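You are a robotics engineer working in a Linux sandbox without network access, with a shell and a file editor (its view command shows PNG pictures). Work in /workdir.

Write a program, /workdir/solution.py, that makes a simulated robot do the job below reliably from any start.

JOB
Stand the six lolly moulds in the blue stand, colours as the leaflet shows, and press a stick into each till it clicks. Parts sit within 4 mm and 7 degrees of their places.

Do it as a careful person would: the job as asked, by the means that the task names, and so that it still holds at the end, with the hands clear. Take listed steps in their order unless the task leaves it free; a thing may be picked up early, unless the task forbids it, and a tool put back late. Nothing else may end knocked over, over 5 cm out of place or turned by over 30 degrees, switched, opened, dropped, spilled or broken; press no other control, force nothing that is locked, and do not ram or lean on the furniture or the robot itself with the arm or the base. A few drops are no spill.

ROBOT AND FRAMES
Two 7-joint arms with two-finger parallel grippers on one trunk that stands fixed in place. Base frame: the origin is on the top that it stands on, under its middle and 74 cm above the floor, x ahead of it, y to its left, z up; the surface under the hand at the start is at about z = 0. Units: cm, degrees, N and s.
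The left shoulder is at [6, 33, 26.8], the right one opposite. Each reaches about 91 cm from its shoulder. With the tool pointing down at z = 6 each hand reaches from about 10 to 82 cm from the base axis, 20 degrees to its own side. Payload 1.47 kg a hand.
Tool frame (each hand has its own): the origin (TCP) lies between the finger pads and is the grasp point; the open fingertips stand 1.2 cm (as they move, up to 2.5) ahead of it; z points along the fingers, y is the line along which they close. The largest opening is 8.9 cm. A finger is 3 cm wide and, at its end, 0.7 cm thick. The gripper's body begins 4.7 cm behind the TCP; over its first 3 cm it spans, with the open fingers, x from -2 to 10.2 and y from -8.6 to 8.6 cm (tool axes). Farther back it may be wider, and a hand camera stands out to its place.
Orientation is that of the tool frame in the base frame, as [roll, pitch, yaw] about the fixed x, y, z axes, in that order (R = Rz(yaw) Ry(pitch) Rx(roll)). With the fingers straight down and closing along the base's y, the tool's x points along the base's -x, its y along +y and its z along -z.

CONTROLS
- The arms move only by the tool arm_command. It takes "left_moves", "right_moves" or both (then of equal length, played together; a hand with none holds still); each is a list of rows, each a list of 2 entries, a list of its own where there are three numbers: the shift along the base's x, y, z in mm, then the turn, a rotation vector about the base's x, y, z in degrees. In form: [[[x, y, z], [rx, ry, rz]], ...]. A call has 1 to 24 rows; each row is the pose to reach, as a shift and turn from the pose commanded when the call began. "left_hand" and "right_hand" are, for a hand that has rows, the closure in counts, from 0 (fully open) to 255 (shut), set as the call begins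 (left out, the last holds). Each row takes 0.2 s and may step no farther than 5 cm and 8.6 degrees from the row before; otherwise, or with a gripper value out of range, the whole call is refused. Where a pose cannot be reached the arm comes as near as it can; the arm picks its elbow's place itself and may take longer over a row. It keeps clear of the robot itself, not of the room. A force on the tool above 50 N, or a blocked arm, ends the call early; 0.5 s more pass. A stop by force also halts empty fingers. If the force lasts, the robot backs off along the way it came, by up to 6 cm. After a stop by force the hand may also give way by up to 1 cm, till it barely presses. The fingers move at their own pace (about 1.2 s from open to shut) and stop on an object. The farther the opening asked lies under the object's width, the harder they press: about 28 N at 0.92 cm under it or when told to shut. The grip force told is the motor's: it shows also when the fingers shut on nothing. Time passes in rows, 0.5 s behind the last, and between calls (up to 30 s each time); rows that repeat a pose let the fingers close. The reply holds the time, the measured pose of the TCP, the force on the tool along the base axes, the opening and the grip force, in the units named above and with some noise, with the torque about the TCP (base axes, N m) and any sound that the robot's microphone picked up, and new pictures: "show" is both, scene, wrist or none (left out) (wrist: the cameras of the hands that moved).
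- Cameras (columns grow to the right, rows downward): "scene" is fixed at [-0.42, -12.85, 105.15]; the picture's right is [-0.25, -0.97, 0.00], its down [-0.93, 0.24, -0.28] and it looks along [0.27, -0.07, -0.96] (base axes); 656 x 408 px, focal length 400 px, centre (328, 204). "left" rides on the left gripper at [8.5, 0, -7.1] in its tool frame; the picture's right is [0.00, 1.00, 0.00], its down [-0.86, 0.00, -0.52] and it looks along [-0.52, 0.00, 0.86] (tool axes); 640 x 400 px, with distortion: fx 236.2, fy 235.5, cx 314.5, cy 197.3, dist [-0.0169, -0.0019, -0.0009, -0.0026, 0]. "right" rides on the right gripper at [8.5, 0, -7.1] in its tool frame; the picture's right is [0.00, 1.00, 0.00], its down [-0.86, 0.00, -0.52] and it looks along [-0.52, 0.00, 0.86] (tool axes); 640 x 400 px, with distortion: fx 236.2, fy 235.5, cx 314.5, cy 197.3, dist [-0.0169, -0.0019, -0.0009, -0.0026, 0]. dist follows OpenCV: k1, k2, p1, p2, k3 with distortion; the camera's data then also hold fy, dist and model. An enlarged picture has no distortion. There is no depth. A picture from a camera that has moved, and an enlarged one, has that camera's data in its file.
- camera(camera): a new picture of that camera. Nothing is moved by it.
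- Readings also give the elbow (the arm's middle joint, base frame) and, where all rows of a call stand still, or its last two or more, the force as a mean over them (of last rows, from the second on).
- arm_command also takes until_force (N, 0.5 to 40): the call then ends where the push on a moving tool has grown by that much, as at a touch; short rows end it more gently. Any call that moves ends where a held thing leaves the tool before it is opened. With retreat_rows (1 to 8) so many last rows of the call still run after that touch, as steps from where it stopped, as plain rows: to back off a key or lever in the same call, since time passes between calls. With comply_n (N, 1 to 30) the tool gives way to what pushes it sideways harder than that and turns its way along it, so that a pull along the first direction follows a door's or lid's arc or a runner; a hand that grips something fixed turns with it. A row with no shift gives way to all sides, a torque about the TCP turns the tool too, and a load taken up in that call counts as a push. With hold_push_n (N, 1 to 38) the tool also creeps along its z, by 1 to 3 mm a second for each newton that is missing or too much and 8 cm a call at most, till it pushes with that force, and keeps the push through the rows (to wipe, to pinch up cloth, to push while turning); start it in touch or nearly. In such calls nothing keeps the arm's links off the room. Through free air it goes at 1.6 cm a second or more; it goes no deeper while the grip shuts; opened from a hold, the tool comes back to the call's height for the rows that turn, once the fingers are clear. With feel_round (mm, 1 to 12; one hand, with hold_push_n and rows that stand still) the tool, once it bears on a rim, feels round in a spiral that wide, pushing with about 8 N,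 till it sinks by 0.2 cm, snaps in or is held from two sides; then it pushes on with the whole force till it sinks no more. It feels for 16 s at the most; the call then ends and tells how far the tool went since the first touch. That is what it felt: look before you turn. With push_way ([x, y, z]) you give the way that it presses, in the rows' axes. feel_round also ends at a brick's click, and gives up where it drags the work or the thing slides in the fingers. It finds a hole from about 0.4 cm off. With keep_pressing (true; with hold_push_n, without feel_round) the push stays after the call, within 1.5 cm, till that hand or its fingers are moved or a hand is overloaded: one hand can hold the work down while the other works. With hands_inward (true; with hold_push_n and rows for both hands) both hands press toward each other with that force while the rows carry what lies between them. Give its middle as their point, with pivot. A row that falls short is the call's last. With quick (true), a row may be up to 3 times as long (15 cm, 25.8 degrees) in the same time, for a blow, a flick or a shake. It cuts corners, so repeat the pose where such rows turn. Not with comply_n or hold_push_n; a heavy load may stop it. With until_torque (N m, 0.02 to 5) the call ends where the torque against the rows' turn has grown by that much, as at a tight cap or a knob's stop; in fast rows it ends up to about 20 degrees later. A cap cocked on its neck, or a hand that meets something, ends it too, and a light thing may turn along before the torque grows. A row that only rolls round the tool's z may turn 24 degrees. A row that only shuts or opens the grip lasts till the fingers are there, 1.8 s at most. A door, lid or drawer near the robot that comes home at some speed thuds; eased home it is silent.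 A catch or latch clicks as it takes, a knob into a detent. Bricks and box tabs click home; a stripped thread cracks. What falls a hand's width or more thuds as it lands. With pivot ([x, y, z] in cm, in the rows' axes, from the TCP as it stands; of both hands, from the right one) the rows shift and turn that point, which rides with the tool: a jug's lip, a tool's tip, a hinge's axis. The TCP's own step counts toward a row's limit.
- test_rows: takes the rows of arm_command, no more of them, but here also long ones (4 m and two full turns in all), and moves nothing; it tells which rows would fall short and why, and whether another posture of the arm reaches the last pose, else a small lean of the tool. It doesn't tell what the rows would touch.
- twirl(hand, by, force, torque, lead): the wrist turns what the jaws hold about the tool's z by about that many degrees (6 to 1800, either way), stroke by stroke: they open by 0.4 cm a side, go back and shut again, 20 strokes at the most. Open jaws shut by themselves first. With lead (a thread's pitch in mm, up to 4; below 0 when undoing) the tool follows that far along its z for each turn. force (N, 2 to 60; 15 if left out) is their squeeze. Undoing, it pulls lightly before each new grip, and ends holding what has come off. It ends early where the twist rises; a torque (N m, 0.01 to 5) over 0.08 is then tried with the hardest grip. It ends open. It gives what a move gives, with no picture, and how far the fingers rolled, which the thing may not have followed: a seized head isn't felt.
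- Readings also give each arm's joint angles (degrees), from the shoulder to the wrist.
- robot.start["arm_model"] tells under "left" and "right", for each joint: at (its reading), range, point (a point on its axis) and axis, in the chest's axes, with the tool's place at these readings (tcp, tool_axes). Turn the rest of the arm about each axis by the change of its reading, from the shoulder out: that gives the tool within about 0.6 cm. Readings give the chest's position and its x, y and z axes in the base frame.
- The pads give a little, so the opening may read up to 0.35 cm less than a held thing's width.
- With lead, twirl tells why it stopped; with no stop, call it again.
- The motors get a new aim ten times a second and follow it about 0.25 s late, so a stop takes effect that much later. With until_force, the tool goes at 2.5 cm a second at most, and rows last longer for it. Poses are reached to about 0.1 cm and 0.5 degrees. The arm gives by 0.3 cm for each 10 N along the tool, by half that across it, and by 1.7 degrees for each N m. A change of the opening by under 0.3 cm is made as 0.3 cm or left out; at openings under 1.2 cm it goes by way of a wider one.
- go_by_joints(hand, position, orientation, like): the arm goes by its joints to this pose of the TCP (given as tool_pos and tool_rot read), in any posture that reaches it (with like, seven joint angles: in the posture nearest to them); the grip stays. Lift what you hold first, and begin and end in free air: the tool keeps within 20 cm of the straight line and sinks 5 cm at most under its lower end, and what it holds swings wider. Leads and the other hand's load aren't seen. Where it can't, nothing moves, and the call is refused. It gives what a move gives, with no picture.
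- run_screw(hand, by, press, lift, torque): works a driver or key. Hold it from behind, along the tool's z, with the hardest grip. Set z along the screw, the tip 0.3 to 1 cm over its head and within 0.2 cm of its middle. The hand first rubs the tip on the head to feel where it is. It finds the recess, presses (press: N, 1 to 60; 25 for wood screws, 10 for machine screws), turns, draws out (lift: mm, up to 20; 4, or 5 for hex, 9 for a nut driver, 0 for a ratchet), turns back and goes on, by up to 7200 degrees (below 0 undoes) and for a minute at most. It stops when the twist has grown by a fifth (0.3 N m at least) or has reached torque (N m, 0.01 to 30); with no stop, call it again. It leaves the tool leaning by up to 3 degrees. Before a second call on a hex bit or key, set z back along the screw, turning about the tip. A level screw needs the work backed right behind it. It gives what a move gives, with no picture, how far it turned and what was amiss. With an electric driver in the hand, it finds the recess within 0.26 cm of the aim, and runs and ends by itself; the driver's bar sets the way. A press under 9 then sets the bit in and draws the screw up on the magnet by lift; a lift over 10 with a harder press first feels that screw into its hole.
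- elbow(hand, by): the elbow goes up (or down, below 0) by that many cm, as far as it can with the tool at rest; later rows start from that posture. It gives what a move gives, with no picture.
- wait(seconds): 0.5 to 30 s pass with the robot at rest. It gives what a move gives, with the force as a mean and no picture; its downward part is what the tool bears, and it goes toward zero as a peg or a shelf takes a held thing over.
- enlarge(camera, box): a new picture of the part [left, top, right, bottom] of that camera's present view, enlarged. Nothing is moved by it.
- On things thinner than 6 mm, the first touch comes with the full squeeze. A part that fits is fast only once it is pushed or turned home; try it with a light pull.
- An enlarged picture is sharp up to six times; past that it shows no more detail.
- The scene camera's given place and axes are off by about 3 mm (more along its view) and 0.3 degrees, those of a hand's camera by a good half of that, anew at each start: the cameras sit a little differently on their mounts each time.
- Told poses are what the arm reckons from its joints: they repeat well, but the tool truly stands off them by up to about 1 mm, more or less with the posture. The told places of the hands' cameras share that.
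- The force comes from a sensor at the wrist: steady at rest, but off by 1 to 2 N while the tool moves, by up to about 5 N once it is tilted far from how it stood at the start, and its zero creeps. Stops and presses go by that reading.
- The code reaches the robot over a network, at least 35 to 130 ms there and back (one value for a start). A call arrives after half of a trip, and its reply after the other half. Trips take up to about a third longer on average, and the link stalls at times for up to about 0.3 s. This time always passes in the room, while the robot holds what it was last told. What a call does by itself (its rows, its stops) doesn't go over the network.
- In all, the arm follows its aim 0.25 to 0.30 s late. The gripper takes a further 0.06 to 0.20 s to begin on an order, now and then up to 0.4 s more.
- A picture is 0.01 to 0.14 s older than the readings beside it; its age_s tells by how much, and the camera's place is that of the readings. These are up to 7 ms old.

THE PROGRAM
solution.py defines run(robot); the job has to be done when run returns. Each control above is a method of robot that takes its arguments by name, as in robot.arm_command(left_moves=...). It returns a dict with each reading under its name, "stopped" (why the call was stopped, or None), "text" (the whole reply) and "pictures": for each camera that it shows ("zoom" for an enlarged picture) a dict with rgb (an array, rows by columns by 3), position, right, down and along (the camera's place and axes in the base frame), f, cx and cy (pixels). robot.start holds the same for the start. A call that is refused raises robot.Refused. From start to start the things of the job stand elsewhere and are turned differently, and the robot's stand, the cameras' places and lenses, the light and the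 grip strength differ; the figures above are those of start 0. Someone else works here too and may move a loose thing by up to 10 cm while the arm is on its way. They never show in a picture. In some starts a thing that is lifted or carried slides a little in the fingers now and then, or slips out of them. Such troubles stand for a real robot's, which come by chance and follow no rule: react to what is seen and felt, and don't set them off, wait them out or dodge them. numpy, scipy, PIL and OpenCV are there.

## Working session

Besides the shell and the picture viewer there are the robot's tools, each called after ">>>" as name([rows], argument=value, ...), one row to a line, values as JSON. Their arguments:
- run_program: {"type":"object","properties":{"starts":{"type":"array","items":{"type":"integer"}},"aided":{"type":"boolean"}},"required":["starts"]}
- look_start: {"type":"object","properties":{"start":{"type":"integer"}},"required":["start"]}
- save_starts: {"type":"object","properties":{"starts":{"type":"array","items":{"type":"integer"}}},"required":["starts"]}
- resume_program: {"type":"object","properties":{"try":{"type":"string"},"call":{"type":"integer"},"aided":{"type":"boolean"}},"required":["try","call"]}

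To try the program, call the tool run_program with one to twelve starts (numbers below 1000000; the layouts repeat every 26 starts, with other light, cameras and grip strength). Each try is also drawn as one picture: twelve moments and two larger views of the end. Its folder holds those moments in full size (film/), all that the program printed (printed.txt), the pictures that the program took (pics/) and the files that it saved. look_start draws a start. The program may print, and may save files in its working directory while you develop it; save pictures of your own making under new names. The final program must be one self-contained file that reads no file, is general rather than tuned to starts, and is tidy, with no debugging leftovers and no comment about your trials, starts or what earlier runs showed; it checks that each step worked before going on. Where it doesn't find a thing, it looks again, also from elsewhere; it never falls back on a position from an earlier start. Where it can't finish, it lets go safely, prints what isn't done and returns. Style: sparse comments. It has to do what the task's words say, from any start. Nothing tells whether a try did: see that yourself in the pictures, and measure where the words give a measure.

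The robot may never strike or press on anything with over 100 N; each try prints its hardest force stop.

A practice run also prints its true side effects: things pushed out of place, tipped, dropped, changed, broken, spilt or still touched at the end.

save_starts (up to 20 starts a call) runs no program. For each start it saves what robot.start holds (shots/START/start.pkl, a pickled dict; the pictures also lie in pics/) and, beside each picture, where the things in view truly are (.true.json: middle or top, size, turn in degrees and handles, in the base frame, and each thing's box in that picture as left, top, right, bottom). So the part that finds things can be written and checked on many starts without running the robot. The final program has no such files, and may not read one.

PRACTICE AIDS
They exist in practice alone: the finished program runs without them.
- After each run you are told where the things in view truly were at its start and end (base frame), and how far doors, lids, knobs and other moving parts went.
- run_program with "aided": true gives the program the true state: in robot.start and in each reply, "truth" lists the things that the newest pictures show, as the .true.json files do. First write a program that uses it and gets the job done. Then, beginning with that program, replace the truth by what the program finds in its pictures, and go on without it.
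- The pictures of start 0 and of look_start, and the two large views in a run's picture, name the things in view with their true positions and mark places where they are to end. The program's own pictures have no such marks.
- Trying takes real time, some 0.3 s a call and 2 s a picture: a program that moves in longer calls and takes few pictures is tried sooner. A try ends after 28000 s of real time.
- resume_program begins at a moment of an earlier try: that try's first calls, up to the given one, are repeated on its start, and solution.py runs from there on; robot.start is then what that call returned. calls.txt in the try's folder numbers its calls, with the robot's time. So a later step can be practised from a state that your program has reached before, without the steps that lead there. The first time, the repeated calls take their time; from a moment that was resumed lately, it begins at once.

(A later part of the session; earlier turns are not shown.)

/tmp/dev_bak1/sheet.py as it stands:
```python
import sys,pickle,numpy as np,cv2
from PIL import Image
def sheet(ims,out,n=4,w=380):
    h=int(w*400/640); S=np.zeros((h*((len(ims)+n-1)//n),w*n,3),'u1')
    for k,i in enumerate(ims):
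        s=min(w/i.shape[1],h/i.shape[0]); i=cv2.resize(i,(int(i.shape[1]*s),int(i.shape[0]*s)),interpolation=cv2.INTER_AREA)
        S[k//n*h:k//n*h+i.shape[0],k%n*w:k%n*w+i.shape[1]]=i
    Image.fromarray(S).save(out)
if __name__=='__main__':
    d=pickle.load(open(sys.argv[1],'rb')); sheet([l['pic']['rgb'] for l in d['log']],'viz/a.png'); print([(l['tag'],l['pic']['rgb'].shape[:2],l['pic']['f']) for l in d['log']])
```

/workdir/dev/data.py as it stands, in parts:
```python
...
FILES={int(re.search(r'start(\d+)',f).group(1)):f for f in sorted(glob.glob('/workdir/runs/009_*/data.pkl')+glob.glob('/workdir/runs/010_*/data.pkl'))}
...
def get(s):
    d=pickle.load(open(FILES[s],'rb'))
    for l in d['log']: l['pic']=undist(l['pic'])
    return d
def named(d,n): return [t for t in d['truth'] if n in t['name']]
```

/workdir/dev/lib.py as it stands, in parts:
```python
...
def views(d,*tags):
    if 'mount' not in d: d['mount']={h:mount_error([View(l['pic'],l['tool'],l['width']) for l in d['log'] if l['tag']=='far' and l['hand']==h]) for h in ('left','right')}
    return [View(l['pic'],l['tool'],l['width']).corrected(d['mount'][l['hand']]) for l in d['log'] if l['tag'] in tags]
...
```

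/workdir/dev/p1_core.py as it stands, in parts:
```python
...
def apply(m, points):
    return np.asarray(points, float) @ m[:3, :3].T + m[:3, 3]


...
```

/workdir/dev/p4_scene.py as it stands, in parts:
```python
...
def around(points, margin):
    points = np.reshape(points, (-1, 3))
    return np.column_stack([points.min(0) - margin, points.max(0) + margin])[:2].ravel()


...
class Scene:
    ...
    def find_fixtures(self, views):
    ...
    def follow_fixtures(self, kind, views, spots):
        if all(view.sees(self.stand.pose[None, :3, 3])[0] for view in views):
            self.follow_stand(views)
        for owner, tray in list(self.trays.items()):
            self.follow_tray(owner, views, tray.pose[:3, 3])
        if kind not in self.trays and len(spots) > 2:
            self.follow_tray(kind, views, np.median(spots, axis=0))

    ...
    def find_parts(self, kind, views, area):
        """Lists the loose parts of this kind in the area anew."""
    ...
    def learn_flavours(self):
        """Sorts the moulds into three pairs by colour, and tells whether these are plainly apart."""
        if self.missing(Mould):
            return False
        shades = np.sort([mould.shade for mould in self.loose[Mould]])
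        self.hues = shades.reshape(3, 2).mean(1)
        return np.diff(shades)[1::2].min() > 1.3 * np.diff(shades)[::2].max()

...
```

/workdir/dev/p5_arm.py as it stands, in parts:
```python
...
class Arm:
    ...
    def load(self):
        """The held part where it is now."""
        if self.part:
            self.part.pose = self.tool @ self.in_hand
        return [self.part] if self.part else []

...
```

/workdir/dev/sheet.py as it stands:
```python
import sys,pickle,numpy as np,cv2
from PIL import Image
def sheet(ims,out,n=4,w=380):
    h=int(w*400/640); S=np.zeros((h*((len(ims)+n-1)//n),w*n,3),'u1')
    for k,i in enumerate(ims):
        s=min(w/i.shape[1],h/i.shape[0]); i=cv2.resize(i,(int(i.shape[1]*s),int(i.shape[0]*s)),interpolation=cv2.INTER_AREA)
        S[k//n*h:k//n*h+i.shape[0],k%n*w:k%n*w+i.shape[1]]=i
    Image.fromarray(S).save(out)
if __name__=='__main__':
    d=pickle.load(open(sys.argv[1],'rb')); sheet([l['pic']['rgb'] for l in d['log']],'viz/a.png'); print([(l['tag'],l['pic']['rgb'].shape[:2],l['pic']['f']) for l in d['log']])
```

```bash
cd /workdir && cat dev/p6_job.py
```

```text
# ---------------------------------------------------------------- the job

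# bearing, radius, height, lean and yaw of the tool for a look across the table
FIRST_LOOKS = {"left": [(-45, 30, 40, 12, 15), (-45, 34, 38, 52, 0)],
               "right": [(-40, 34, 39, 15, 30), (0, 34, 39, 50, 0), (35, 40, 39, 50, -10), (45, 40, 39, 15, -35)]}
FURTHER_LOOKS = {"left": [(-20, 22, 40, 25, 40), (-60, 30, 40, 0, -60)],
                 "right": [(-75, 30, 39, 25, 0), (-20, 30, 39, 0, 110), (20, 26, 39, 30, 0), (60, 34, 39, 0, -120)]}
HOVER = shift(z=12)
BACK_OFF = shift(z=-9)


def crowding(room):
    """The cost of so little room beside the hand."""
    return np.inf if room < -0.3 else 2 * max(0.8 - room, 0) + 10 * max(0.3 - room, 0)


def clusters(spots):
    while spots:
        group = spots[:1]
        for _ in range(3):
            group = [s for s in spots if norm((s - np.mean(group, 0))[:2]) < 24]
        spots = [s for s in spots if not any(s is g for g in group)]
        yield group


def takes(held, width, options, then=()):
    """Yields (cost, grasp), best first, for the options that a hand at this pose on a part leaves to the other.

    Where grasps are given that are to come then, it has to leave room for one of these in turn.
    """
    def apart(a, b):
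        return np.degrees(np.arccos(np.clip(a[:3, 2] @ b[:3, 2], -1, 1)))

    def surcharge(grasp):
        boxes = hand_boxes(grasp.opening)
        room = clearance(grasp.pose, boxes, cloud, 2.0)
        if room > 0.3 and then:
            room = min(room, max((clearance(grasp.pose, boxes, hand, 2.0) for last, hand in later
                                  if 70 < apart(grasp.pose, last.pose) < 122), default=0))
        return max(1.5 - room, 0) if room > 0.3 else np.inf

    cloud = np.vstack([Hand(held, w).cloud for w in (width, width + 1.7)])
    later = [(last, Hand(last.pose, last.opening).cloud) for last in then]
    return cheapest([(cost + abs(apart(g.pose, held) - 95) / 40, g) for g, cost in options.items()
                     if 58 < apart(g.pose, held) < 128], surcharge, priced=True)


class Job:
    def __init__(self, robot):
        readings = dict(robot.start)
        self.scene = Scene()
        self.arms = [Arm(robot, name, readings, self.scene) for name in ("left", "right")]
        self.troubles = (Setback, robot.Refused)
        self.steps = [(kind, k) for kind in (Mould, Stick) for k in range(6)]
        self.flavours = {}
        self.stale = set()
        self.leads = {Mould: [], Stick: []}
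        self.misses = []
        self.finishes = {}

    def other(self, arm):
        return self.arms[arm is self.arms[0]]

    def todo(self):
        return [(kind, k) for kind, k in self.steps if k not in self.scene.done[kind]]

    # ---- getting about

    def obstacles(self, *skip):
        return np.vstack([thing.cloud for thing in self.scene.things(*skip)])

    def route(self, arm, goal, width=0.0, onward=None):
        """A clear way to the goal from which the arm can also go straight onward, or None."""
        other = self.other(arm)
        cloud = np.vstack([self.obstacles()] + [t.cloud for t in [Hand(other.tool, other.width), *other.load()]])
        boxes, floor = arm.bulk(width), np.vstack([corners(box) for box in arm.bulk(width)])
        floor = np.vstack([floor, floor * (1, -1, 1)])

        def room(m):
            return min(clearance(m, boxes, cloud), apply(m, floor)[:, 2].min() - 1)

        def is_clear(m):
            return room(m) > min(2.5, first - 0.3 + gap(m, arm.aim) / 5, last - 0.3 + gap(m, goal) / 5)

        if (last := room(goal)) < 0.3 or arm.strains(goal)[0] == np.inf:
            return None
        arm.unwind(lambda m: room(m) > 1.5)
        first, refusals = room(arm.aim), 0
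        beyond = [] if onward is None else straight(goal, onward, 2.5)
        for height, pull in itertools.product((0, 19, 23, 27, 33, 40), (0, 8, 16, -8)):
            a, b = (shift(z=max(height - m[2, 3], 0)) @ m for m in (arm.aim, goal))
            sweep = arm.swing(a, b, pull)
            path = straight(arm.aim, a) + sweep + straight(b, goal)
            if sweep and all(map(is_clear, path)) and arm.manages(path + beyond):
                if arm.reaches(path + beyond):
                    return path
                if (refusals := refusals + 1) == 3:
                    break
        return None

    def travel(self, arm, goals, width=None, onward=None):
        """Goes to the first of the goals that there is a way to, and tells whether there was one."""
        for goal in goals:
            if path := self.route(arm, goal, width or 0.0, onward):
                arm.follow(path, width=width)
                return True
        return False

    def park(self, arm):
        if not arm.parked:
            bearings, radius = ((25, 0, -15, -35), 22) if arm.side > 0 else ((-35, -60, -10), 30)
            arm.parked = self.travel(arm, (arm.polar(bearing, radius, 39) for bearing in bearings))

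    # ---- looking

    def sweep(self, looks):
        views = {}
        for arm in self.arms:
            if self.scene.leaflet:
                self.park(self.other(arm))
            views[arm] = [arm.look() for look in looks[arm.name] if self.travel(arm, [arm.polar(*look)], OPEN)]
            if arm.side > 0 and not self.scene.leaflet:
                self.travel(arm, [arm.polar(-15, 20, 40)])
        return views

    def survey(self):
        scene = self.scene
        for arm in self.arms:
            high = shift(z=max(38 - arm.aim[2, 3], 0)) @ arm.aim
            near = pose(high[:3, :3], arm.polar(arm.bearing(high), 28, high[2, 3])[:3, 3])
            arm.play(straight(arm.aim, high) + straight(high, near), width=OPEN)
        views = []
        for arm, own in self.sweep(FIRST_LOOKS).items():
            arm.mount_error = mount_error(own or [arm.look()])
            views += [view.corrected(arm.mount_error) for view in own]
        if not scene.find_fixtures(views):
            views += sum(self.sweep(FURTHER_LOOKS).values(), [])
            if not scene.find_fixtures(views):
                raise Setback("the leaflet or the stand is not to be seen")
        self.read_leaflet()
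        for kind in (Mould, Stick):
            self.leads[kind] = scene.spots(kind, views)
            self.search(kind)
        if not scene.learn_flavours():
            raise Setback("three pairs of moulds are not to be seen")

    def read_leaflet(self):
        """Learns which colour each step sets and which column it ends in."""
        leaflet, arm = self.scene.leaflet, self.arms[1]
        for aside, radius in ((0, 32), (15, 28), (-15, 28), (0, 22)):
            if not self.travel(arm, [arm.polar(arm.bearing(leaflet.pose) + aside, radius, 38, 50, -aside)], OPEN):
                continue
            view = arm.look(apply(leaflet.pose, Leaflet.loops[0]))
            clear = refine(leaflet, [view], [], (0.5, 0.5, 0.2, 0.5, 0.5, 1.5), (0.6, 0.4, 0.3)) > 0.3
            spots = apply(leaflet.pose, np.vstack([Leaflet.step_icons, Leaflet.finished_row]))
            if clear and view.sees(spots).all():
                hues = np.reshape([hue([view], spot + lattice(slab(0.5, 0.5, 0, 0), 0.25)) for spot in spots], (2, 3))
                if np.diff(np.sort(hues)).min() > 10 and np.abs(np.diff(np.sort(hues), axis=0)).max() < 20:
                    by_step, by_column = hues.argsort().argsort().tolist()
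                    self.flavours = {k: by_column[k % 3] for k in range(6)}
                    self.steps[:6] = [(Mould, by_column.index(f) + row) for f in by_step for row in (0, 3)]
                    return
        raise Setback("the leaflet cannot be read")

    def look_around(self, area, sides):
        """Close views of an area from several sides."""
        box = corners((*area, 1, 8))
        middle, views = pose(at=box.mean(0)), []
        for arm in sorted(self.arms, key=lambda a: a.radius(middle) + 18 * (a.side > 0)):
            self.park(self.other(arm))
            for yaw, lean in sides[::-1 if arm.joints[6] * arm.side > 0 else 1]:
                tries = (34, 0, lean), (38, 25, lean), (38, -25, lean), (38, 0, -lean / 2 - 5)
                goals = (viewpoint(middle[:3, 3], far, arm.bearing(middle) + yaw + d, slant) for far, d, slant in tries)
                if self.travel(arm, goals, OPEN):
                    views.append(arm.look(box))
            if len(views) > 1:
                break
        return views

    def search(self, kind):
        """Finds the parts of a kind that aren't in place yet, starting where they were last seen."""
        scene = self.scene
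        spots = [part.middle for part in scene.loose[kind]] + self.leads[kind]
        for looks in (FIRST_LOOKS, FURTHER_LOOKS, None):
            for group in clusters(spots):
                if views := self.look_around(around(group, 7), kind.sides):
                    scene.follow_fixtures(kind, views, group)
                    scene.find_parts(kind, views, around(group, 12))
            if looks is None or not scene.missing(kind):
                break
            views = sum(self.sweep(looks).values(), [])
            scene.follow_stand(views)
            spots = scene.spots(kind, views)
        self.leads[kind] = []
        self.stale.discard(kind)

    def fit_held(self, arm, view, cover=()):
        """Measures how the part sits in the hand."""
        if not arm.holds():
            raise Setback(f"the {arm.part.name} has left the hand")
        part, = arm.load()
        things = self.scene.things() + list(cover)
        evidence = Evidence([view], type(part), cover)
        spread = (0.6, 0.12, 0.6) + ((1.5, 12, 2) if arm.grasp.site == "top" else (8, 15, 8))
        pivot = shift(z=1.3)
        slides = [pivot @ turn("y", a) @ inv(pivot) @ shift(x, 0, z)
                  for a, x, z in itertools.product((0, 20, -20, 45, -45), (0, 1, -1), (0, 1.2))]
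        for group in (slides[:1], slides):
            guesses = [type(part)(arm.tool @ slide @ arm.in_hand) for slide in group]
            for guess in guesses:
                guess.agreement = refine(guess, [view], things, spread, (0.6, 0.35, 0.2, 0.1, 0.07), arm.tool[:3, :3])
            best = max(guesses, key=lambda g: g.agreement * evidence.support(g))
            if best.agreement > 0.38:
                break
        if best.agreement < 0.2 or evidence.support(best) < 1.5:
            raise Setback(f"the {part.name} is not to be seen in the hand")
        arm.in_hand = inv(arm.tool) @ best.pose
        arm.load()

    # ---- picking up

    def pick_options(self, parts):
        """Yields (arm, part, grasp) for taking one of the parts, best first."""
        scene, options, clouds = self.scene, [], {}
        for part in parts:
            cloud = self.obstacles(part)
            clouds[part] = cloud[norm(cloud[:, :2] - part.middle[:2], axis=1) < 32]
            raised = np.vstack([part.cloud[::5] + (0, 0, z) for z in (1, 2, 3.5, 5)])
            buried = sum(other.distance(raised).min() < -0.1 for other in scene.loose[type(part)] if other is not part)
            grasps = [g for g in part.grasps() if part.pose[2, :3] @ g.pose[:3, 2] < -0.76]
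            tools = part.pose @ np.reshape([g.pose for g in grasps], (-1, 4, 4))
            costs = np.array([g.cost + (180 - tilt(m)) / 25 + 4 * buried for g, m in zip(grasps, tools)])
            for miss in self.misses:
                costs += 2.5 * ((norm((tools - miss)[:, :3, 3], axis=1) < 2) & (tools[:, :3, 0] @ miss[:3, 0] > 0.8))
            for arm in self.arms:
                for grasp, cost in zip(grasps, costs + arm.strains(tools) + 0.3 * arm.parked):
                    options.append((cost + min(self.finishes[arm].get(grasp, 5), 5), (arm, part, grasp)))
        for arm, part, grasp in cheapest(options, lambda o: crowding(self.room(o[1], o[2], clouds[o[1]]))):
            if (grasp in self.finishes[arm] or isinstance(part, Mould)
                    or self.next_grasps(arm, grasp.settled, grasp.width, 1)):
                yield arm, part, grasp

    def room(self, part, grasp, cloud):
        tool = part.pose @ grasp.pose
        lowest = np.vstack([corners(box) for w in (grasp.width, grasp.opening) for box in hand_boxes(w)[:2]])
        lowest = apply(tool, np.vstack([lowest, lowest * (1, -1, 1)]))
        above = lowest[:, 2].min() - self.scene.floor(lowest)
        return min(clearance(tool, hand_boxes(grasp.opening), cloud, 1.0), 3 * above - 0.1)

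    def seize(self, parts):
        """Closes a hand on one of the parts and returns that arm."""
        tried = []
        for arm, part, grasp in itertools.islice(self.pick_options(parts), 150):
            tool = part.pose @ grasp.pose
            if any(a is arm and gap(m, tool) < 2 and angle_between(m, tool) < 12 for a, m in tried):
                continue
            self.park(self.other(arm))
            routes = (self.route(arm, tool @ shift(z=-back), grasp.opening, tool) for back in (8, 13))
            if path := next(filter(None, routes), None):
                break
            tried.append((arm, tool))
        else:
            raise Setback(f"there is no way to take a {parts[0].name}")
        arm.follow(path, width=grasp.opening)
        if not self.scene.follow_part(part, arm.look(part.cloud, 6)):
            self.misses.append(tool)
            raise Setback(f"the {part.name} no longer lies as it did")
        cloud, finishes = self.obstacles(part), self.finishes[arm]
        alike = [(g.cost + angle_between(g.pose, grasp.pose) / 30, g) for g in part.grasps()
                 if g.site == grasp.site and (g in finishes) == (grasp in finishes)
                 and g.pose[:3, 2] @ grasp.pose[:3, 2] > 0.95 and g.pose[:3, 0] @ grasp.pose[:3, 0] > 0.9]
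        grasp = next(cheapest(alike, lambda g: crowding(self.room(part, g, cloud)) + finishes.get(g, 0)), None)
        if grasp is None:
            self.misses.append(tool)
            raise Setback(f"there is no room for the fingers at the {part.name}")
        self.close_on(arm, part, grasp, gap(arm.aim, part.pose @ grasp.pose))
        self.scene.loose[type(part)].remove(part)
        return arm

    def close_on(self, arm, part, grasp, back):
        tool = part.pose @ grasp.pose
        ready = tool @ shift(z=-back)
        arm.follow(straight(arm.aim, ready, 1.0) + [ready], width=grasp.opening)
        if arm.line(tool, 0.5, until_force=6):
            if gap(arm.tool, tool) > 0.4:
                self.misses.append(tool)
                arm.line(ready)
                raise Setback(f"the fingers met something on their way to the {part.name}")
            arm.line(arm.aim @ shift(z=-0.15))
        arm.grip(grasp.width - part.pinch)
        arm.part, arm.grasp, arm.in_hand = part, grasp, inv(arm.tool) @ tool @ inv(grasp.settled)
        if not arm.holds() or arm.width > grasp.width + 0.4:
            self.misses.append(tool)
            self.release(arm)
            raise Setback(f"the fingers missed the {part.name}")

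    def lift(self, arm):
        low = arm.load()[0].cloud[:, 2].min()
        free, up = (shift(z=z) @ arm.aim for z in (1.5, max(12 - low, 7)))
        arm.follow(straight(arm.aim, free, 0.5) + straight(free, up, 1.5))

    def release(self, arm):
        arm.grip(max(arm.grasp.opening, arm.width + 1.2))
        arm.part = None
        free = arm.aim @ shift(z=-3)
        arm.play(straight(arm.aim, free, 1.0) + straight(free, arm.aim @ BACK_OFF))

    # ---- from hand to hand

    def next_grasps(self, giver, held, width, count):
        """The best (cost, grasp) for the other hand: those that finish the step, else those that lead there."""
        own, others = ({g: g.cost + cost for g, cost in self.finishes[arm].items()} for arm in (giver, self.other(giver)))
        found = list(itertools.islice(takes(held, width, others), count))
        if len(found) < count:
            finishes = own or others
            between = {g: g.cost + 4 for g in Stick.grasps() if g.site in ("flange", "blade") and g.square}
            then = sorted(finishes, key=finishes.get)[:4]
            found += itertools.islice(takes(held, width, between, then), count - len(found))
        return found

    def meetings(self, giver, grasp):
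        """Poses of the held part, with their costs, in which both hands reach it, leaning towards each other."""
        hands = {giver: inv(giver.in_hand), self.other(giver): grasp.pose}
        left, right = (hands[arm] for arm in self.arms)
        own = inv(frame(right[:3, 2] - left[:3, 2], right[:3, 2] + left[:3, 2], (left[:3, 3] + right[:3, 3]) / 2))
        places, costs = [], []
        for x, y, z, yaw, lean in itertools.product((25, 32, 39), (-14, -7, 0, 7, 14), (13, 21),
                                                    (0, 22, -22, 44, -44), (0, 22, -22)):
            places.append(flat(x, y, yaw, z) @ turn("y", lean) @ turn("z", 90) @ DOWN @ own)
            costs.append(abs(x - 32) / 30 + abs(y) / 30 + (z - 13) / 12 + abs(yaw) / 80 + abs(lean) / 80
                         + max(22 - norm((x, y) - self.scene.stand.pose[:2, 3]), 0) / 10)
        for arm, hand in hands.items():
            costs += np.maximum(*(arm.strains(np.array(places) @ m) for m in (hand, hand @ BACK_OFF)))
        return zip(costs, places)

    def hand_over(self, giver):
        """Passes the stick to the other hand. Returns the arm that then holds it."""
        taker, part, cloud = self.other(giver), giver.part, self.obstacles()
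        self.park(taker)

        def surcharge(plan):
            grasp, place = plan
            rooms = (clearance(place @ inv(giver.in_hand), giver.bulk(6.0), cloud),
                     clearance(place @ grasp.pose, hand_boxes(grasp.opening), cloud))
            return 0 if min(rooms) > 3 else np.inf

        plans = [(cost + more, (grasp, place)) for more, grasp in self.next_grasps(giver, inv(giver.in_hand), giver.width, 16)
                 for cost, place in self.meetings(giver, grasp)]
        for grasp, place in itertools.islice(cheapest(plans, surcharge), 0, 60, 4):
            goal = place @ inv(giver.in_hand)
            if self.travel(giver, [goal], onward=goal @ BACK_OFF):
                tool = giver.load()[0].pose @ grasp.pose
                if self.travel(taker, [tool @ BACK_OFF], grasp.opening, tool):
                    break
        else:
            raise Setback("there is no way to hand the stick over")
        hand = Hand(giver.tool, giver.width)
        self.fit_held(giver, taker.look(part.cloud, 2.5), [hand])
        now = part.pose @ grasp.pose
        if gap(now, tool) > 2.5 or clearance(now, hand_boxes(grasp.opening), hand.cloud) < 0.2:
            return giver
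        self.close_on(taker, part, grasp, gap(taker.aim, now))
        self.release(giver)
        self.park(giver)
        return taker

    # ---- putting in place

    def placings(self, arm, kind, k, grasps):
        """The (cost, grasp, tool's pose) with which the arm can put a part so held into seat k, best first."""
        seat = self.scene.seat(kind, k)
        cloud = np.vstack([t.cloud for t in self.scene.things() if norm((t.pose - seat)[:2, 3]) > 2])
        cloud = cloud[norm(cloud[:, :2] - seat[:2, 3], axis=1) < 25]
        ways = [(g, seat @ m @ g.settled) for g in grasps if g.site == "top" for m in (np.eye(4), HALF_TURN)]
        tools = np.reshape([tool for _, tool in ways], (-1, 4, 4))
        found = [(strain + crowding(clearance(tool, hand_boxes(grasp.opening), cloud, 1.0) - 0.3), grasp, tool)
                 for (grasp, tool), strain in zip(ways, np.maximum(arm.strains(tools), arm.strains(HOVER @ tools)))
                 if strain < np.inf]
        return sorted((way for way in found if way[0] < 10), key=lambda way: way[0])

    def ways_in(self, arm, k):
        return self.placings(arm, type(arm.part), k, [replace(arm.grasp, settled=inv(arm.in_hand))])

    def aim_at(self, arm, k):
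        """Hovers over seat k and returns the tool's pose that puts the held part there."""
        scene, part = self.scene, arm.part
        kind = type(part)
        for _ in range(4):
            seat = scene.seat(kind, k)
            ways = sorted(self.ways_in(arm, k), key=lambda way: way[0] + angle_between(way[2], arm.aim) / 400)
            if not any(self.travel(arm, [HOVER @ tool], onward=tool) for _, _, tool in ways):
                raise Setback(f"there is no way to put the {part.name} in")
            view = arm.look(np.vstack([scene.stand.cloud, arm.load()[0].cloud, seat[:3, 3]]), 1)
            self.fit_held(arm, view)
            if not scene.follow_stand([view], [part]):
                arm.line(shift(z=10) @ arm.aim)
                if not scene.follow_stand([arm.look()], arm.load()):
                    raise Setback("the stand is not where it was")
            elif gap(seat, scene.seat(kind, k)) < 1.5 and angle_between(nearer_flip(seat, part.pose), part.pose) < 8:
                seat = scene.seat(kind, k)
                if kind is Stick:
                    if not (mould := scene.seen_in_seat(Mould, k, view, [part])):
                        raise Setback("the mould is not to be seen in its socket")
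                    seat = mould.pose @ Stick.seat
                return nearer_flip(seat, part.pose) @ inv(arm.in_hand)
        raise Setback(f"the {part.name} does not stay in line with its place")

    def insert(self, arm, k):
        kind = type(arm.part)
        for _ in range(3):
            goal = self.aim_at(arm, k)
            above = shift(z=arm.aim[2, 3] - goal[2, 3]) @ goal
            arm.clicked = False
            arm.follow(straight(arm.aim, above, 1.0) + straight(above, shift(z=kind.depth + 2.5) @ goal, 1.5))
            if not arm.line(shift(z=0.8) @ goal, 0.42, until_force=5):
                arm.line(shift(z=-0.5) @ goal, 0.08, until_force=4, loaded=True)
            if not arm.clicked and (abs(arm.tool[2, 3] - goal[2, 3]) > kind.short or not arm.holds()):
                self.fit_held(arm, arm.look(arm.load()[0].cloud, 2.5))
            height = (arm.load()[0].pose - self.scene.seat(kind, k))[2, 3]
            if arm.clicked or abs(height) <= kind.short:
                return
            arm.line(above, 1.5)
        raise Setback(f"the {kind.name} does not go in")

    def press(self, arm):
        for force in (12, 25, 39, 39):
            if not arm.clicked:
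                arm.line(shift(z=-2.0) @ arm.aim, 0.1, until_force=force, loaded=True)

    def confirm(self, arm, kind, k):
        """Lets go of the part and looks whether it sits in seat k."""
        scene, clicked = self.scene, arm.clicked
        self.release(arm)
        self.leads[kind].append(scene.seat(kind, k)[:3, 3])
        view = arm.look(np.vstack([scene.stand.cloud, kind(scene.seat(kind, k)).cloud]), 1)
        scene.follow_stand([view], [kind(scene.seat(kind, k))])
        if not scene.seen_in_seat(kind, k, view):
            raise Setback(f"the {kind.name} is not to be seen in its place")
        if kind is Stick and not clicked:
            print("A stick went home under the full push, but no click was heard.")
        self.leads[kind].pop()
        scene.done[kind].add(k)

    def put_down(self, arm):
        """Sets what the hand holds on a bare patch of the table, within reach of both arms."""
        part, cloud = arm.part, self.obstacles()
        self.park(self.other(arm))
        tool = pose(inv(arm.in_hand)[:3, :3]) if isinstance(part, Mould) else DOWN
        height = max(-apply(tool @ arm.in_hand, np.vstack(part.hulls))[:, 2].min(), fingertip(arm.width))
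        low = np.vstack([cloud[cloud[:, 2] < 20][::5], *(t.pose[:3, 3] for t in self.scene.trays.values())])[:, :2]
        goals, costs = [], []
        for x, y in itertools.product(range(14, 50, 3), range(-21, 22, 3)):
            cost = max(10 - norm(low - (x, y), axis=1).min(), 0) + max(a.radius(shift(x, y)) for a in self.arms) / 15
            goals += [flat(x, y, yaw, height) @ tool for yaw in range(0, 360, 90)]
            costs += [cost] * 4
        for index in np.argsort(costs + arm.strains(goals))[:40]:
            if self.travel(arm, [HOVER @ goals[index]], onward=goals[index]):
                break
        if not arm.line(shift(z=height + 2 - arm.aim[2, 3]) @ arm.aim, 0.6, until_force=5):
            arm.line(shift(z=-3) @ arm.aim, 0.15, until_force=3, loaded=True)
        self.leads[type(part)].append(arm.load()[0].middle)
        self.stale.add(type(part))
        self.release(arm)

    # ---- the whole

    def do_step(self, kind, k):
        """Fills seat k, or else puts a part down where it is easier to take for that."""
        scene = self.scene
        if kind in self.stale:
            self.search(kind)
        fitting = [p for p in scene.loose[kind] if kind is Stick or scene.flavour(p) == self.flavours[k]]
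        there = [p for p in scene.loose[kind] if norm((p.pose - scene.seat(kind, k))[:2, 3]) < 3]
        parts = there or [p for p in fitting if kind is Mould or not any(scene.sits(p, j, 3) for j in range(6))]
        if not parts:
            raise Setback(f"no {kind.name} for this place is to be seen")
        if kind is Mould and parts[0] in fitting and scene.sits(parts[0], k):
            scene.loose[kind].remove(parts[0])
            scene.done[kind].add(k)
            return
        self.finishes = {arm: {grasp: cost for cost, grasp, _ in self.placings(arm, kind, k, kind.grasps())[::-1]}
                         for arm in self.arms}
        arm = self.seize(parts)
        arm.clicked = False
        if not (kind is Stick and scene.sits(arm.part, k, 3)):
            self.lift(arm)
            for _ in range(6):
                if kind is Stick and not self.ways_in(arm, k):
                    arm = self.hand_over(arm)
            if arm.part not in fitting or not self.ways_in(arm, k):
                self.put_down(arm)
                return
            self.insert(arm, k)
        if kind is Stick:
            self.press(arm)
        self.confirm(arm, kind, k)

    def let_go(self):
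        for arm in self.arms:
            if arm.part:
                arm.grip(None)
                if arm.grips():
                    self.put_down(arm)
                else:
                    self.leads[type(arm.part)].append(arm.load()[0].middle)
                    arm.part = None

    def attempt(self, action, *details):
        """Tells whether the action went through."""
        try:
            action(*details)
        except self.troubles as trouble:
            print(f"Setback: {trouble}.")
            return False
        return True

    def work(self):
        if any(self.attempt(self.survey) for _ in range(2)):
            tries = Counter()
            while (todo := self.todo()) and tries[todo[0]] < 8 and sum(tries.values()) < 36:
                tries[todo[0]] += 1
                if not self.attempt(self.do_step, *todo[0]):
                    self.stale.add(todo[0][0])
                    any(self.attempt(self.let_go) for _ in range(3))
        for arm in self.arms:
            self.attempt(self.park, arm)


def run(robot):
    job = Job(robot)
    job.work()
    for kind, k in job.todo():
        print(f"Not done: the {kind.name} in the {('back', 'front')[k // 3]} row, {('left', 'middle', 'right')[k % 3]}.")
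```

```bash
cd /workdir && cat dev/lib.py dev/data.py && ls dev runs | head -120 && cat logv.sh && python3 -c "
import json,glob
f=sorted(glob.glob('shots/0/pics/*scene*.true.json'))[0]
for t in json.load(open(f)) if isinstance(json.load(open(f)),list) else [json.load(open(f))]: print(str(t)[:3000])
"
```

```text
import glob,sys,os
sys.path.insert(0,'/workdir/dev')
for _f in sorted(glob.glob('/workdir/dev/p[0-9]*.py')):
    exec(compile(open(_f).read(),_f,'exec'))
from data import *
from sheet import sheet
from PIL import Image
import time
def views(d,*tags):
    if 'mount' not in d: d['mount']={h:mount_error([View(l['pic'],l['tool'],l['width']) for l in d['log'] if l['tag']=='far' and l['hand']==h]) for h in ('left','right')}
    return [View(l['pic'],l['tool'],l['width']).corrected(d['mount'][l['hand']]) for l in d['log'] if l['tag'] in tags]
def draw(v,things,occ=(),k=1,col=(255,0,0)):
    im=cv2.resize(np.uint8(v.rgb),None,fx=k,fy=k,interpolation=cv2.INTER_CUBIC)
    for t in things:
        p=np.vstack([e[0] for e in t.edges(v)]); p=p[v.sees(p,[o for o in occ if o is not t or t.loops])]
        for u in (v.project(p)+.5)*k-.5: cv2.circle(im,tuple(np.int32(np.rint(u*8))),6,col,-1,shift=3)
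    return im
def crop(v,im,pt,r,k=1):
    u=(v.project(np.array(pt))+.5)*k; r=r*v.scale(np.array(pt))*k
    return cv2.getRectSubPix(im,(int(3.2*r),int(2*r)),tuple(map(float,u)))
def xyyaw(m): return np.round([*m[:3,3],heading(m[:3,0]),tilt(m)],2)
np.set_printoptions(precision=2,suppress=True,linewidth=160)
import pickle
def runlog(d):
    L=pickle.load(open(glob.glob('/workdir/runs/'+d+'*/log.pkl')[0] if '_start' not in d else '/workdir/runs/'+d+'/log.pkl','rb'))
    return {l['n']:l for l in L}
def V(l):
    p=dict(l['pic']); p['rgb']=cv2.imdecode(p['rgb'],1)[...,::-1]
    return View(p,l['tool'],l['width'])
def things_of(l): return [globals()[n](m) for n,m in l['things']]
def held_of(l): return [globals()[p](t@ih) for t,w,p,ih in l['arms'] if p]
def grey(m): return np.uint8(np.repeat(np.clip(m,0,1)[...,None]*255,3,2))
def save(ims,name,cols=2,w=640):
    ims=[cv2.resize(i,(w,int(w*i.shape[0]/i.shape[1])),interpolation=cv2.INTER_AREA) for i in ims]
    h=max(i.shape[0] for i in ims); rows=(len(ims)+cols-1)//cols
    S=np.zeros((rows*h,cols*w,3),np.uint8)
    for k,i in enumerate(ims): S[k//cols*h:k//cols*h+i.shape[0],k%cols*w:k%cols*w+w]=i
    Image.fromarray(S).save('/workdir/viz/'+name+'.png')
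import pickle,glob,re,sys,numpy as np,cv2
sys.path.insert(0,'/workdir/dev')
FILES={int(re.search(r'start(\d+)',f).group(1)):f for f in sorted(glob.glob('/workdir/runs/009_*/data.pkl')+glob.glob('/workdir/runs/010_*/data.pkl'))}
def undist(p):
    p=dict(p)
    for k in ('position','right','down','along'): p[k]=np.array(p[k],float)
    if 'dist' in p and p['dist'] is not None:
        K=np.array([[p['f'],0,p['cx']-.5],[0,p['fy'],p['cy']-.5],[0,0,1]]); K2=K.copy(); K2[1,1]=p['f']
        p['rgb']=cv2.undistort(p['rgb'],K,np.array(p['dist']),None,K2)[:345]
        del p['dist'],p['fy']
    return p
def get(s):
    d=pickle.load(open(FILES[s],'rb'))
    for l in d['log']: l['pic']=undist(l['pic'])
    return d
def named(d,n): return [t for t in d['truth'] if n in t['name']]
dev:
base0.py
collect.py
data.py
debug.py
lib.py
p1_core.py
p2_see.py
p3_things.py
p4_scene.py
p5_arm.py
p6_job.py
rect.py
sheet.py

runs:
002_start1
004_start2
004_start5
005_start5
006_start5
007_start12
008_start13
008_start2
009_start0
009_start1
009_start10
009_start11
009_start28
009_start3
009_start4
009_start5
009_start6
009_start7
009_start8
009_start9
010_start12
010_start14
010_start16
010_start17
010_start18
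010_start19
010_start21
010_start22
010_start23
010_start25
010_start39
011_start0
012_start1
013_start1
014_start1
015_start1
016_start0
016_start2
016_start3
016_start4
#!/bin/bash
# brief view of a run's log: only what is out of the ordinary
for d in "$@"; do echo "== $d"; grep -E "Setback|A stick|seat .* None|Not done|CRASH|Error|False|left the tool|thud|uf (5|6) |uf None" $d/log.txt | cut -c1-150; echo "refusals $(grep -c 'fall short' $d/log.txt)"; done
{'time_s': 0.0, 'things': [{'name': 'lolly stand', 'centre': [27.8, -29.0, 1.8], 'size': [22.4, 14.0, 3.6], 'yaw': -90.0, 'tilt': 0, 'foot_top_z': [0.0, 3.6], 'box': [315, 166, 400, 232]}, {'name': 'carrot lolly mould', 'centre': [32.2, -3.3, 4.5], 'size': [4.4, 3.1, 8.0], 'yaw': -91.0, 'tilt': 0, 'foot_top_z': [0.5, 8.5], 'box': [251, 191, 272, 212]}, {'name': 'mango lolly mould', 'centre': [32.0, -10.8, 4.5], 'size': [4.4, 3.1, 8.0], 'yaw': -91.0, 'tilt': 0, 'foot_top_z': [0.5, 8.5], 'box': [280, 184, 299, 205]}, {'name': 'berry lolly mould', 'centre': [32.3, 4.2, 4.5], 'size': [4.4, 3.1, 8.0], 'yaw': -91.0, 'tilt': 0, 'foot_top_z': [0.5, 8.5], 'box': [221, 198, 245, 218]}, {'name': 'carrot lolly mould', 'centre': [11.7, 3.8, 4.0], 'size': [4.4, 3.1, 8.0], 'yaw': 87.0, 'tilt': 0, 'foot_top_z': [0.0, 8.0], 'box': [239, 278, 262, 294]}, {'name': 'mango lolly mould', 'centre': [10.2, -5.4, 4.0], 'size': [4.4, 3.1, 8.0], 'yaw': -54.0, 'tilt': 0, 'foot_top_z': [0.0, 8.0], 'box': [278, 271, 299, 292]}, {'name': 'berry lolly mould', 'centre': [21.0, 6.2, 4.5], 'size': [4.4, 3.1, 8.0], 'yaw': -42.0, 'tilt': 0, 'foot_top_z': [0.5, 8.5], 'box': [222, 240, 245, 263]}, {'name': 'lolly stick', 'centre': [29.5, -47.9, 2.6], 'size': [5.0, 3.7, 10.2], 'yaw': -100.0, 'tilt': 109, 'foot_top_z': [-0.8, 6.1], 'box': [416, 155, 436, 182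]}, {'name': 'lolly stick', 'centre': [25.9, -54.6, 2.6], 'size': [5.0, 3.7, 10.2], 'yaw': 168.0, 'tilt': 109, 'foot_top_z': [-0.8, 6.1], 'box': [447, 170, 474, 181]}, {'name': 'lolly stick', 'centre': [28.0, -64.9, 6.0], 'size': [5.0, 3.7, 10.2], 'yaw': -102.0, 'tilt': 0, 'foot_top_z': [0.9, 11.1], 'box': [483, 149, 503, 165]}, {'name': 'lolly stick', 'centre': [11.1, -51.1, 2.1], 'size': [5.0, 3.7, 10.2], 'yaw': -93.0, 'tilt': 109, 'foot_top_z': [-1.3, 5.6]}, {'name': 'lolly stick', 'centre': [19.7, -55.6, 6.0], 'size': [5.0, 3.7, 10.2], 'yaw': -102.0, 'tilt': 0, 'foot_top_z': [0.9, 11.1], 'box': [471, 188, 481, 200]}, {'name': 'lolly stick', 'centre': [18.2, -62.9, 6.0], 'size': [5.0, 3.7, 10.2], 'yaw': -102.0, 'tilt': 0, 'foot_top_z': [0.9, 11.1], 'box': [489, 186, 510, 201]}, {'name': 'white mould tray', 'centre': [27.2, -3.2, 0.7], 'size': [25.0, 22.0, 1.3], 'yaw': -91.0, 'tilt': 0, 'foot_top_z': [0.0, 1.3], 'box': [216, 176, 322, 274]}, {'name': 'smoothie lollies leaflet', 'centre': [50.3, -26.3, 13.3], 'size': [42.0, 19.3, 26.5], 'yaw': -90.0, 'tilt': 0, 'foot_top_z': [0.0, 26.5], 'box': [233, 35, 412, 176]}, {'name': 'white stick tray', 'centre': [24.6, -56.6, 3.1], 'size': [25.0, 22.0, 6.2], 'yaw': -102.0, 'tilt': 0, 'foot_top_z': [0.0, 6.2], 'box': [411, 145, 512, 222]}]}
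```

```bash
cd /workdir && cat > /tmp/t0.py <<'E'
from dev.lib import *
print(sorted(FILES))
d=get(0); print(d.keys()); print([(l['tag'],l['hand']) for l in d['log']]); print(d['truth'][0])
s=pickle.load(open('shots/0/start.pkl','rb')); print(s.keys()); print({k:v for k,v in s['pictures']['left'].items() if k!='rgb'})
E
PYTHONPATH=. python3 /tmp/t0.py; ls /tmp/*.py; cat runs/016_start4/log.txt | head -60
```

```text
/tmp/a.py
/tmp/c.py
/tmp/k.py
/tmp/k2.py
/tmp/k3.py
/tmp/t0.py
/tmp/t1.py
/tmp/t10.py
/tmp/t2.py
/tmp/t3.py
/tmp/t4.py
/tmp/t5.py
/tmp/t6.py
/tmp/t7.py
/tmp/t8.py
/tmp/t9.py
#39 found mould [  3.4  51.4 -17.2  23.6] 
     (16.70 6.82 -0.07 y48 t0.1) s16.5 q0.38 47.537754 
     (38.97 10.40 0.60 y158 t0.1) s14.0 q0.46 -20.650587 
     (27.07 -0.12 0.60 y48 t0.3) s13.1 q0.44 -21.37783 
     (36.64 4.06 0.64 y-16 t0.0) s12.4 q0.47 51.531906 
     (38.99 -4.35 0.58 y89 t0.1) s12.5 q0.45 78.96579 
     (18.26 -0.67 -0.04 y81 t0.1) s12.6 q0.44 79.7105
#54 found stick [  2.8  50.8 -76.6 -26.2] 
     (35.96 -59.13 6.89 y89 t1.9) s19.7 q0.51  
     (33.73 -47.86 2.50 y179 t109.4) s22.0 q0.42  
     (28.84 -55.39 2.45 y168 t109.1) s19.7 q0.44  
     (19.54 -46.72 2.04 y86 t85.9) s18.9 q0.46  
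     (38.47 -41.42 2.54 y7 t108.8) s18.3 q0.47  
     (26.18 -51.38 6.98 y89 t1.4) s15.6 q0.42 
#58 follow mould True (36.78 4.08 0.62 y-16 t0.0) err [ 0.08 -0.02  0.12] t0.0 sup 10.1 left 0.0 Mo0.49 Mo0.57 Mo0.43 Mo0.40
#61 closed right top 3.1 open 4.9 cost 0.00 room 1.00 w 3.04 (36.80 4.01 7.76 y-16 t179.9) j [-70, -31, 117, 122, 38, 48, 39]
#66 held right top d [-0.09  0.04  0.16] [ 0.4  0.3 -0.2] err [-0.04 -0.02 -0.11] t0.4 1 Mo0.54
#66 stand True (32.06 -22.47 0.00 y-85 t0.1) St0.59
#66 aim 0 (35.08 -15.06 8.16 y-85 t179.5) 
   #69 right uf 4 row 10 :  [] [35.12, -15.08, 8.07] [0.1, -0.4, 0.0] w 3.04
#71 ======== done mould 0 clock 127.3
#76 follow mould True (16.70 6.83 -0.05 y48 t0.1) err [ 0.09  0.03 -0.05] t0.1 sup 14.2 left 0.0 Mo0.46 Mo0.49 Mo0.51
#79 closed right top 3.1 open 4.9 cost 0.00 room 1.00 w 3.04 (16.69 6.84 7.12 y47 t179.8) j [-67, -6, 142, 140, 7, 35, 22]
#84 held right top d [-0.08  0.01  0.13] [-0.1  1.9 -0.1] err [-0.    0.03 -0.23] t1.8 1 Mo0.56
#84 stand True (32.16 -22.52 -0.01 y-85 t0.0) St0.58
#84 aim 3 (27.93 -15.57 8.12 y95 t178.1) 
   #87 right uf 4 row 11 :  [] [27.92, -15.52, 7.98] [-0.6, 0.8, 0.3] w 3.04
#89 ======== done mould 3 clock 165.4
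#93 follow mould True (39.06 -4.36 0.53 y88 t0.1) err [0.05 0.05 0.03] t0.1 sup 8.9 left 0.0 Mo0.59 Mo0.54
#96 closed right top 3.1 open 4.9 cost 0.00 room 1.00 w 3.04 (39.02 -4.35 7.75 y88 t179.9) j [-93, -11, 134, 134, 13, 38, -57]
#100 held right top d [-0.02  0.03  0.26] [-0.   0.2 -0.1] err [-0.    0.03 -0.25] t0.3 1 Mo0.53
#100 stand True (32.17 -22.61 -0.00 y-85 t0.0) St0.58
#100 aim 1 (35.73 -22.26 8.26 y95 t179.8) 
   #103 right uf 4 row 11 :  [] [35.79, -22.2, 8.1] [0.2, -0.4, 0.1] w 3.04
#105 ======== done mould 1 clock 198.2
#110 follow mould True (18.23 -0.62 -0.02 y81 t0.1) err [ 0.12  0.08 -0.02] t0.1 sup 13.1 left 0.0 Mo0.51 Mo0.53
#113 closed right top 3.1 open 4.9 cost 0.00 room 1.00 w 3.04 (18.19 -0.68 7.13 y81 t179.9) j [-71, 8, 139, 153, -9, 33, -4]
#119 held right top d [0.   0.04 0.1 ] [ 0.1  1.5 -0.4] err [ 0.06  0.02 -0.23] t1.7 1 Mo0.56
#119 stand True (32.14 -22.59 0.04 y-85 t0.1) St0.59
#119 aim 4 (28.53 -22.93 8.15 y95 t178.5) 
   #122 right uf 4 row 11 :  [] [28.52, -22.88, 7.96] [0.1, -0.1, -0.2] w 3.04
#124 ======== done mould 4 clock 236.0
#129 follow mould True (39.02 10.34 0.55 y157 t0.1) err [ 0.02 -0.06  0.05] t0.1 sup 10.1 left 0.0 Mo0.38
#132 closed right top 3.1 open 4.9 cost 0.00 room 1.00 w 3.04 (39.00 10.32 7.76 y-23 t179.7) j [-92, -31, 141, 109, 25, 48, 58]
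#137 held right top d [0.   0.03 0.12] [ 0.1  0.4 -0.3] err [-0.08 -0.05 -0.09] t0.4 1 Mo0.58
#137 stand True (32.02 -22.55 0.03 y-85 t0.1) St0.60
#137 aim 2 (36.31 -29.39 8.13 y-85 t179.5) 
   #140 right uf 4 row 10 :  [] [36.38, -29.42, 8.07] [0.2, -1.2, 0.0] w 3.04
#142 ======== done mould 2 clock 272.9
#147 follow mould True (27.14 -0.09 0.44 y48 t0.3) err [ 0.06  0.01 -0.06] t0.3 sup 13.1 left 0.0 Mo0.58
#150 closed right top 3.1 open 4.9 cost 0.00 room 1.00 w 3.0 (27.18 -0.04 7.62 y48 t179.6) j [-82, -1, 140, 144, 2, 35, 7]
#156 held right top d [-0.15  0.    0.16] [-0.3  1.7  0.1] err [-0.06 -0.02 -0.2 ] t1.8 1 Mo0.50
#156 stand True (32.10 -22.59 0.06 y-85 t0.1) St0.58
#156 aim 5 (29.18 -29.95 8.21 y95 t178.3) 
   #159 right uf 4 row 11 :  [] [29.14, -29.88, 7.97] [0.2, 0.7, 0.0] w 3.0
#161 ======== done mould 5 clock 311.8
   #163 right hand would fall short: row 15.. (row 15: the arm would meet the robot's body; short by 0.7 cm and 67.0 degrees; another post
   #164 right hand would fall short: row 15.. (row 15: the arm would meet the robot's body; short by 0.7 cm and 66.0 degrees; another post
   #165 right hand would fall short: row 15.. (row 15: the arm would meet the robot's body; short by 0.8 cm and 66.0 degrees; another post
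   #167 right hand would fall short: row 15.. (row 15: the arm would meet the robot's body; short by 0.7 cm and 68.0 degrees; another postTraceback (most recent call last):
  File "/tmp/t0.py", line 1, in <module>
    from dev.lib import *
  File "/workdir/dev/lib.py", line 4, in <module>
    exec(compile(open(_f).read(),_f,'exec'))
    ~~~~^^^^^^^^^^^^^^^^^^^^^^^^^^^^^^^^^^^^
  File "/workdir/dev/p1_core.py", line 14, in <module>
    import cv2
ModuleNotFoundError: No module named 'cv2'
```

```bash
cd /workdir && sed -i 's/^from dev.lib import \*/import sys; sys.path.insert(0,"\/workdir\/dev"); from lib import */' /tmp/t0.py && python3 /tmp/t0.py; tail -25 /tmp/t9.py; echo; tail -25 /tmp/t10.py
```

```text
[0, 1, 3, 4, 5, 6, 7, 8, 9, 10, 11, 12, 14, 16, 17, 18, 19, 21, 22, 23, 25, 28, 39]
dict_keys(['log', 'truth'])
[('fingers', 'left'), ('fingers', 'right'), ('far', 'left'), ('far', 'left'), ('far', 'right'), ('far', 'right'), ('far', 'right'), ('far', 'right'), ('leaflet', 'right'), ('moulds', 'right'), ('moulds', 'right'), ('moulds', 'right'), ('stand', 'right'), ('sticks', 'right'), ('sticks', 'right'), ('sticks', 'right'), ('sticks', 'right')]
{'name': 'lolly stand', 'centre': [27.8, -29.0, 1.8], 'size': [22.4, 14.0, 3.6], 'yaw': -90.0, 'tilt': 0, 'foot_top_z': [0.0, 3.6]}
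dict_keys(['stopped', 'text', 'clock', 'left_tool_pos', 'left_tool_rot', 'left_contact_force', 'left_ft_torque', 'left_width', 'left_finger_force', 'left_joint angles', 'left_elbow', 'right_tool_pos', 'right_tool_rot', 'right_contact_force', 'right_ft_torque', 'right_width', 'right_finger_force', 'right_joint angles', 'right_elbow', 'chest position', 'chest axes', 'pictures', 'arm_model'])
{'position': array([30.47, -3.03, 38.24]), 'right': array([-0.,  1., -0.]), 'down': array([0.86, 0.  , 0.52]), 'along': array([ 0.52,  0.  , -0.86]), 'f': 236.2, 'cx': 314.5, 'cy': 197.3, 'fy': 235.5, 'dist': array([-0.02, -0.  , -0.  , -0.  ,  0.  ]), 'model': 'radial', 'age_s': 0.028}
exec(open('/workdir/dev/lib.py').read())
d=get(28); V=views(d,'mast','moulds')+views(get(0),'moulds')[:3]
B=[(-4.5,5,-4.5,4.5,0,4),(-9,6.5,-3,3,4,8.5),(-5,-1,-1.5,1.5,8,50)]
ims=[]
for v in V:
    im=cv2.resize(np.uint8(255*(v.rgb/255)**.6),None,fx=2,fy=2,interpolation=cv2.INTER_CUBIC)
    for b in B:
        c=corners(b)
        for i in range(8):
            for j in range(i):
                if (c[i]!=c[j]).sum()==1:
                    P=np.linspace(c[i],c[j],30); P=P[(P-v.eye)@v.axes[:,2]>3]
                    if len(P): cv2.polylines(im,[np.int32((v.project(P)+.5)*2)],False,(255,0,0),1)
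    ims.append(crop(v,im,[0,0,7],11,2))
sheet(ims,'viz/a.png',3,520)

exec(open('/workdir/dev/lib.py').read())
t0=time.time(); G=Stick.grasps(); print(len(G),len(Mould.grasps()),time.time()-t0,[len(c(np.eye(4)).cloud) for c in (Trunk,Leaflet,Wall,Stand,StickTray,Mould,Stick)])
def hue(v,p):
    c=v.at(v.chroma,p+np.random.default_rng(0).uniform(-.3,.3,(20,1,3))); c=np.median(c,0); return np.degrees(np.arctan2(c[:,1],c[:,0])),norm(c,axis=1)
for s in FILES:
    d=get(s); far=views(d,'far'); t0=time.time(); t=named(d,'leaflet')[0]
    r=match(far,'cool',[Leaflet.template],(20,90,-70,60),1.0,range(-180,10,3))
    L=Leaflet(r[0][2]); e0=norm(L.pose[:2,3]-t['centre'][:2]); y0=wrap(heading(L.pose[:,0])-t['yaw']); t1=time.time()
    q0=refine(L,far,[],(1.5,1.5,.1,.2,.2,4),(1.5,1,.5)); e1=norm(L.pose[:2,3]-t['centre'][:2])
    v=views(d,'leaflet'); q=refine(L,v,[],(1,1,.2,.5,.5,3),(.8,.5,.3))
    P=apply(L.pose,np.vstack([L.step_icons,L.finished_row]))
    print(s,'%.2f e%.1f %d | %.2f e%.1f | %.2f'%(r[0][0],e0,y0,q0,e1,q),L.pose[:2,3]-t['centre'][:2],'%.1f'%wrap(heading(L.pose[:,0])-t['yaw']),hue(v[0],P)[0].round(),hue(v[0],P)[1].min().round(2),v[0].sees(P).all(),'%.1f'%(t1-t0))
```

```bash
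cd /workdir && cat > dev/mkworlds.py <<'E'
exec(open('/workdir/dev/lib.py').read())
W={}
for s in FILES:
    d=get(s); sc=Scene(); t0=time.time()
    ok=sc.find_fixtures(views(d,'far'))
    for kind,tag in ((Mould,'moulds'),(Stick,'sticks')):
        T=np.array([t['centre'] for t in named(d,'lolly '+kind.name)]); v=views(d,tag)
        sc.follow_fixtures(kind,v,list(T)); sc.find_parts(kind,v,around(T,12))
    fl=sc.learn_flavours()
    err=[max(min(norm(apply(p.pose,(0,0,-.85) if k is Stick else (0,0,4))-t['centre']) for p in sc.loose[k]) for t in named(d,'lolly '+k.name)) for k in (Mould,Stick)]
    print(s,ok,fl,np.sort([m.shade for m in sc.loose[Mould]]).round(),len(sc.trays),[len(v) for v in sc.loose.values()],np.round(err,2),'%.0fs'%(time.time()-t0),flush=True)
    W[s%26]=dict(leaflet=sc.leaflet.pose,stand=sc.stand.pose,trays={k.name:t.pose for k,t in sc.trays.items()},moulds=[(m.pose,m.shade) for m in sc.loose[Mould]],sticks=[m.pose for m in sc.loose[Stick]])
pickle.dump(W,open('/workdir/dev/worlds.pkl','wb'))
E
time python3 dev/mkworlds.py
```

```text
0 True True [-14. -13.  53.  57.  80.  80.] 2 [6, 6] [0.17 0.19] 15s
1 True True [-17. -17.  53.  56.  77.  79.] 2 [6, 6] [0.16 0.18] 16s
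10 True True [-20. -20.  48.  56.  81.  82.] 2 [6, 6] [0.11 0.14] 16s
11 True True [-20. -20.  52.  52.  75.  77.] 2 [6, 6] [0.26 0.21] 16s
28 True True [-22. -22.  54.  55.  77.  78.] 2 [6, 6] [0.24 0.12] 18s
3 True True [-18. -18.  52.  54.  79.  80.] 2 [6, 6] [0.29 0.08] 17s
4 True True [-21. -21.  49.  50.  79.  79.] 2 [6, 6] [0.22 0.32] 17s
5 True True [-19. -19.  51.  52.  77.  78.] 2 [6, 6] [0.23 0.23] 17s
6 True True [-22. -21.  44.  51.  79.  79.] 2 [6, 6] [0.16 0.17] 18s
7 True True [-16. -15.  52.  54.  77.  78.] 2 [6, 6] [0.24 0.29] 19s
8 True True [-22. -21.  50.  53.  76.  79.] 2 [6, 6] [0.26 0.11] 18s
9 True True [-19. -19.  53.  54.  78.  78.] 2 [6, 6] [0.15 0.19] 18s
12 True True [-21. -20.  52.  52.  78.  79.] 2 [6, 6] [0.2 0.1] 17s
14 True True [-21. -19.  55.  58.  78.  80.] 2 [6, 6] [0.1  0.15] 17s
16 True True [-21. -21.  55.  55.  79.  80.] 2 [6, 6] [0.12 0.12] 17s
17 True True [-21. -18.  52.  57.  78.  79.] 2 [6, 6] [0.52 0.13] 17s
18 True True [-23. -22.  54.  55.  77.  80.] 2 [6, 6] [0.19 0.2 ] 17s
19 True True [-22. -22.  52.  52.  78.  79.] 2 [6, 6] [0.19 0.16] 17s
21 True True [-14. -12.  53.  54.  77.  78.] 2 [6, 6] [0.13 0.12] 17s
22 True True [-20. -20.  54.  55.  76.  79.] 2 [6, 6] [0.26 0.29] 18s
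23 True True [-20. -19.  55.  56.  79.  79.] 2 [6, 6] [0.27 0.29] 18s
25 True True [-18. -17.  53.  60.  79.  82.] 2 [6, 6] [0.31 0.24] 18s
39 True True [-21. -21.  56.  56.  77.  79.] 2 [6, 6] [0.27 0.31] 17s
real	6m35.023s
user	10m27.586s
sys	0m0.960s
```

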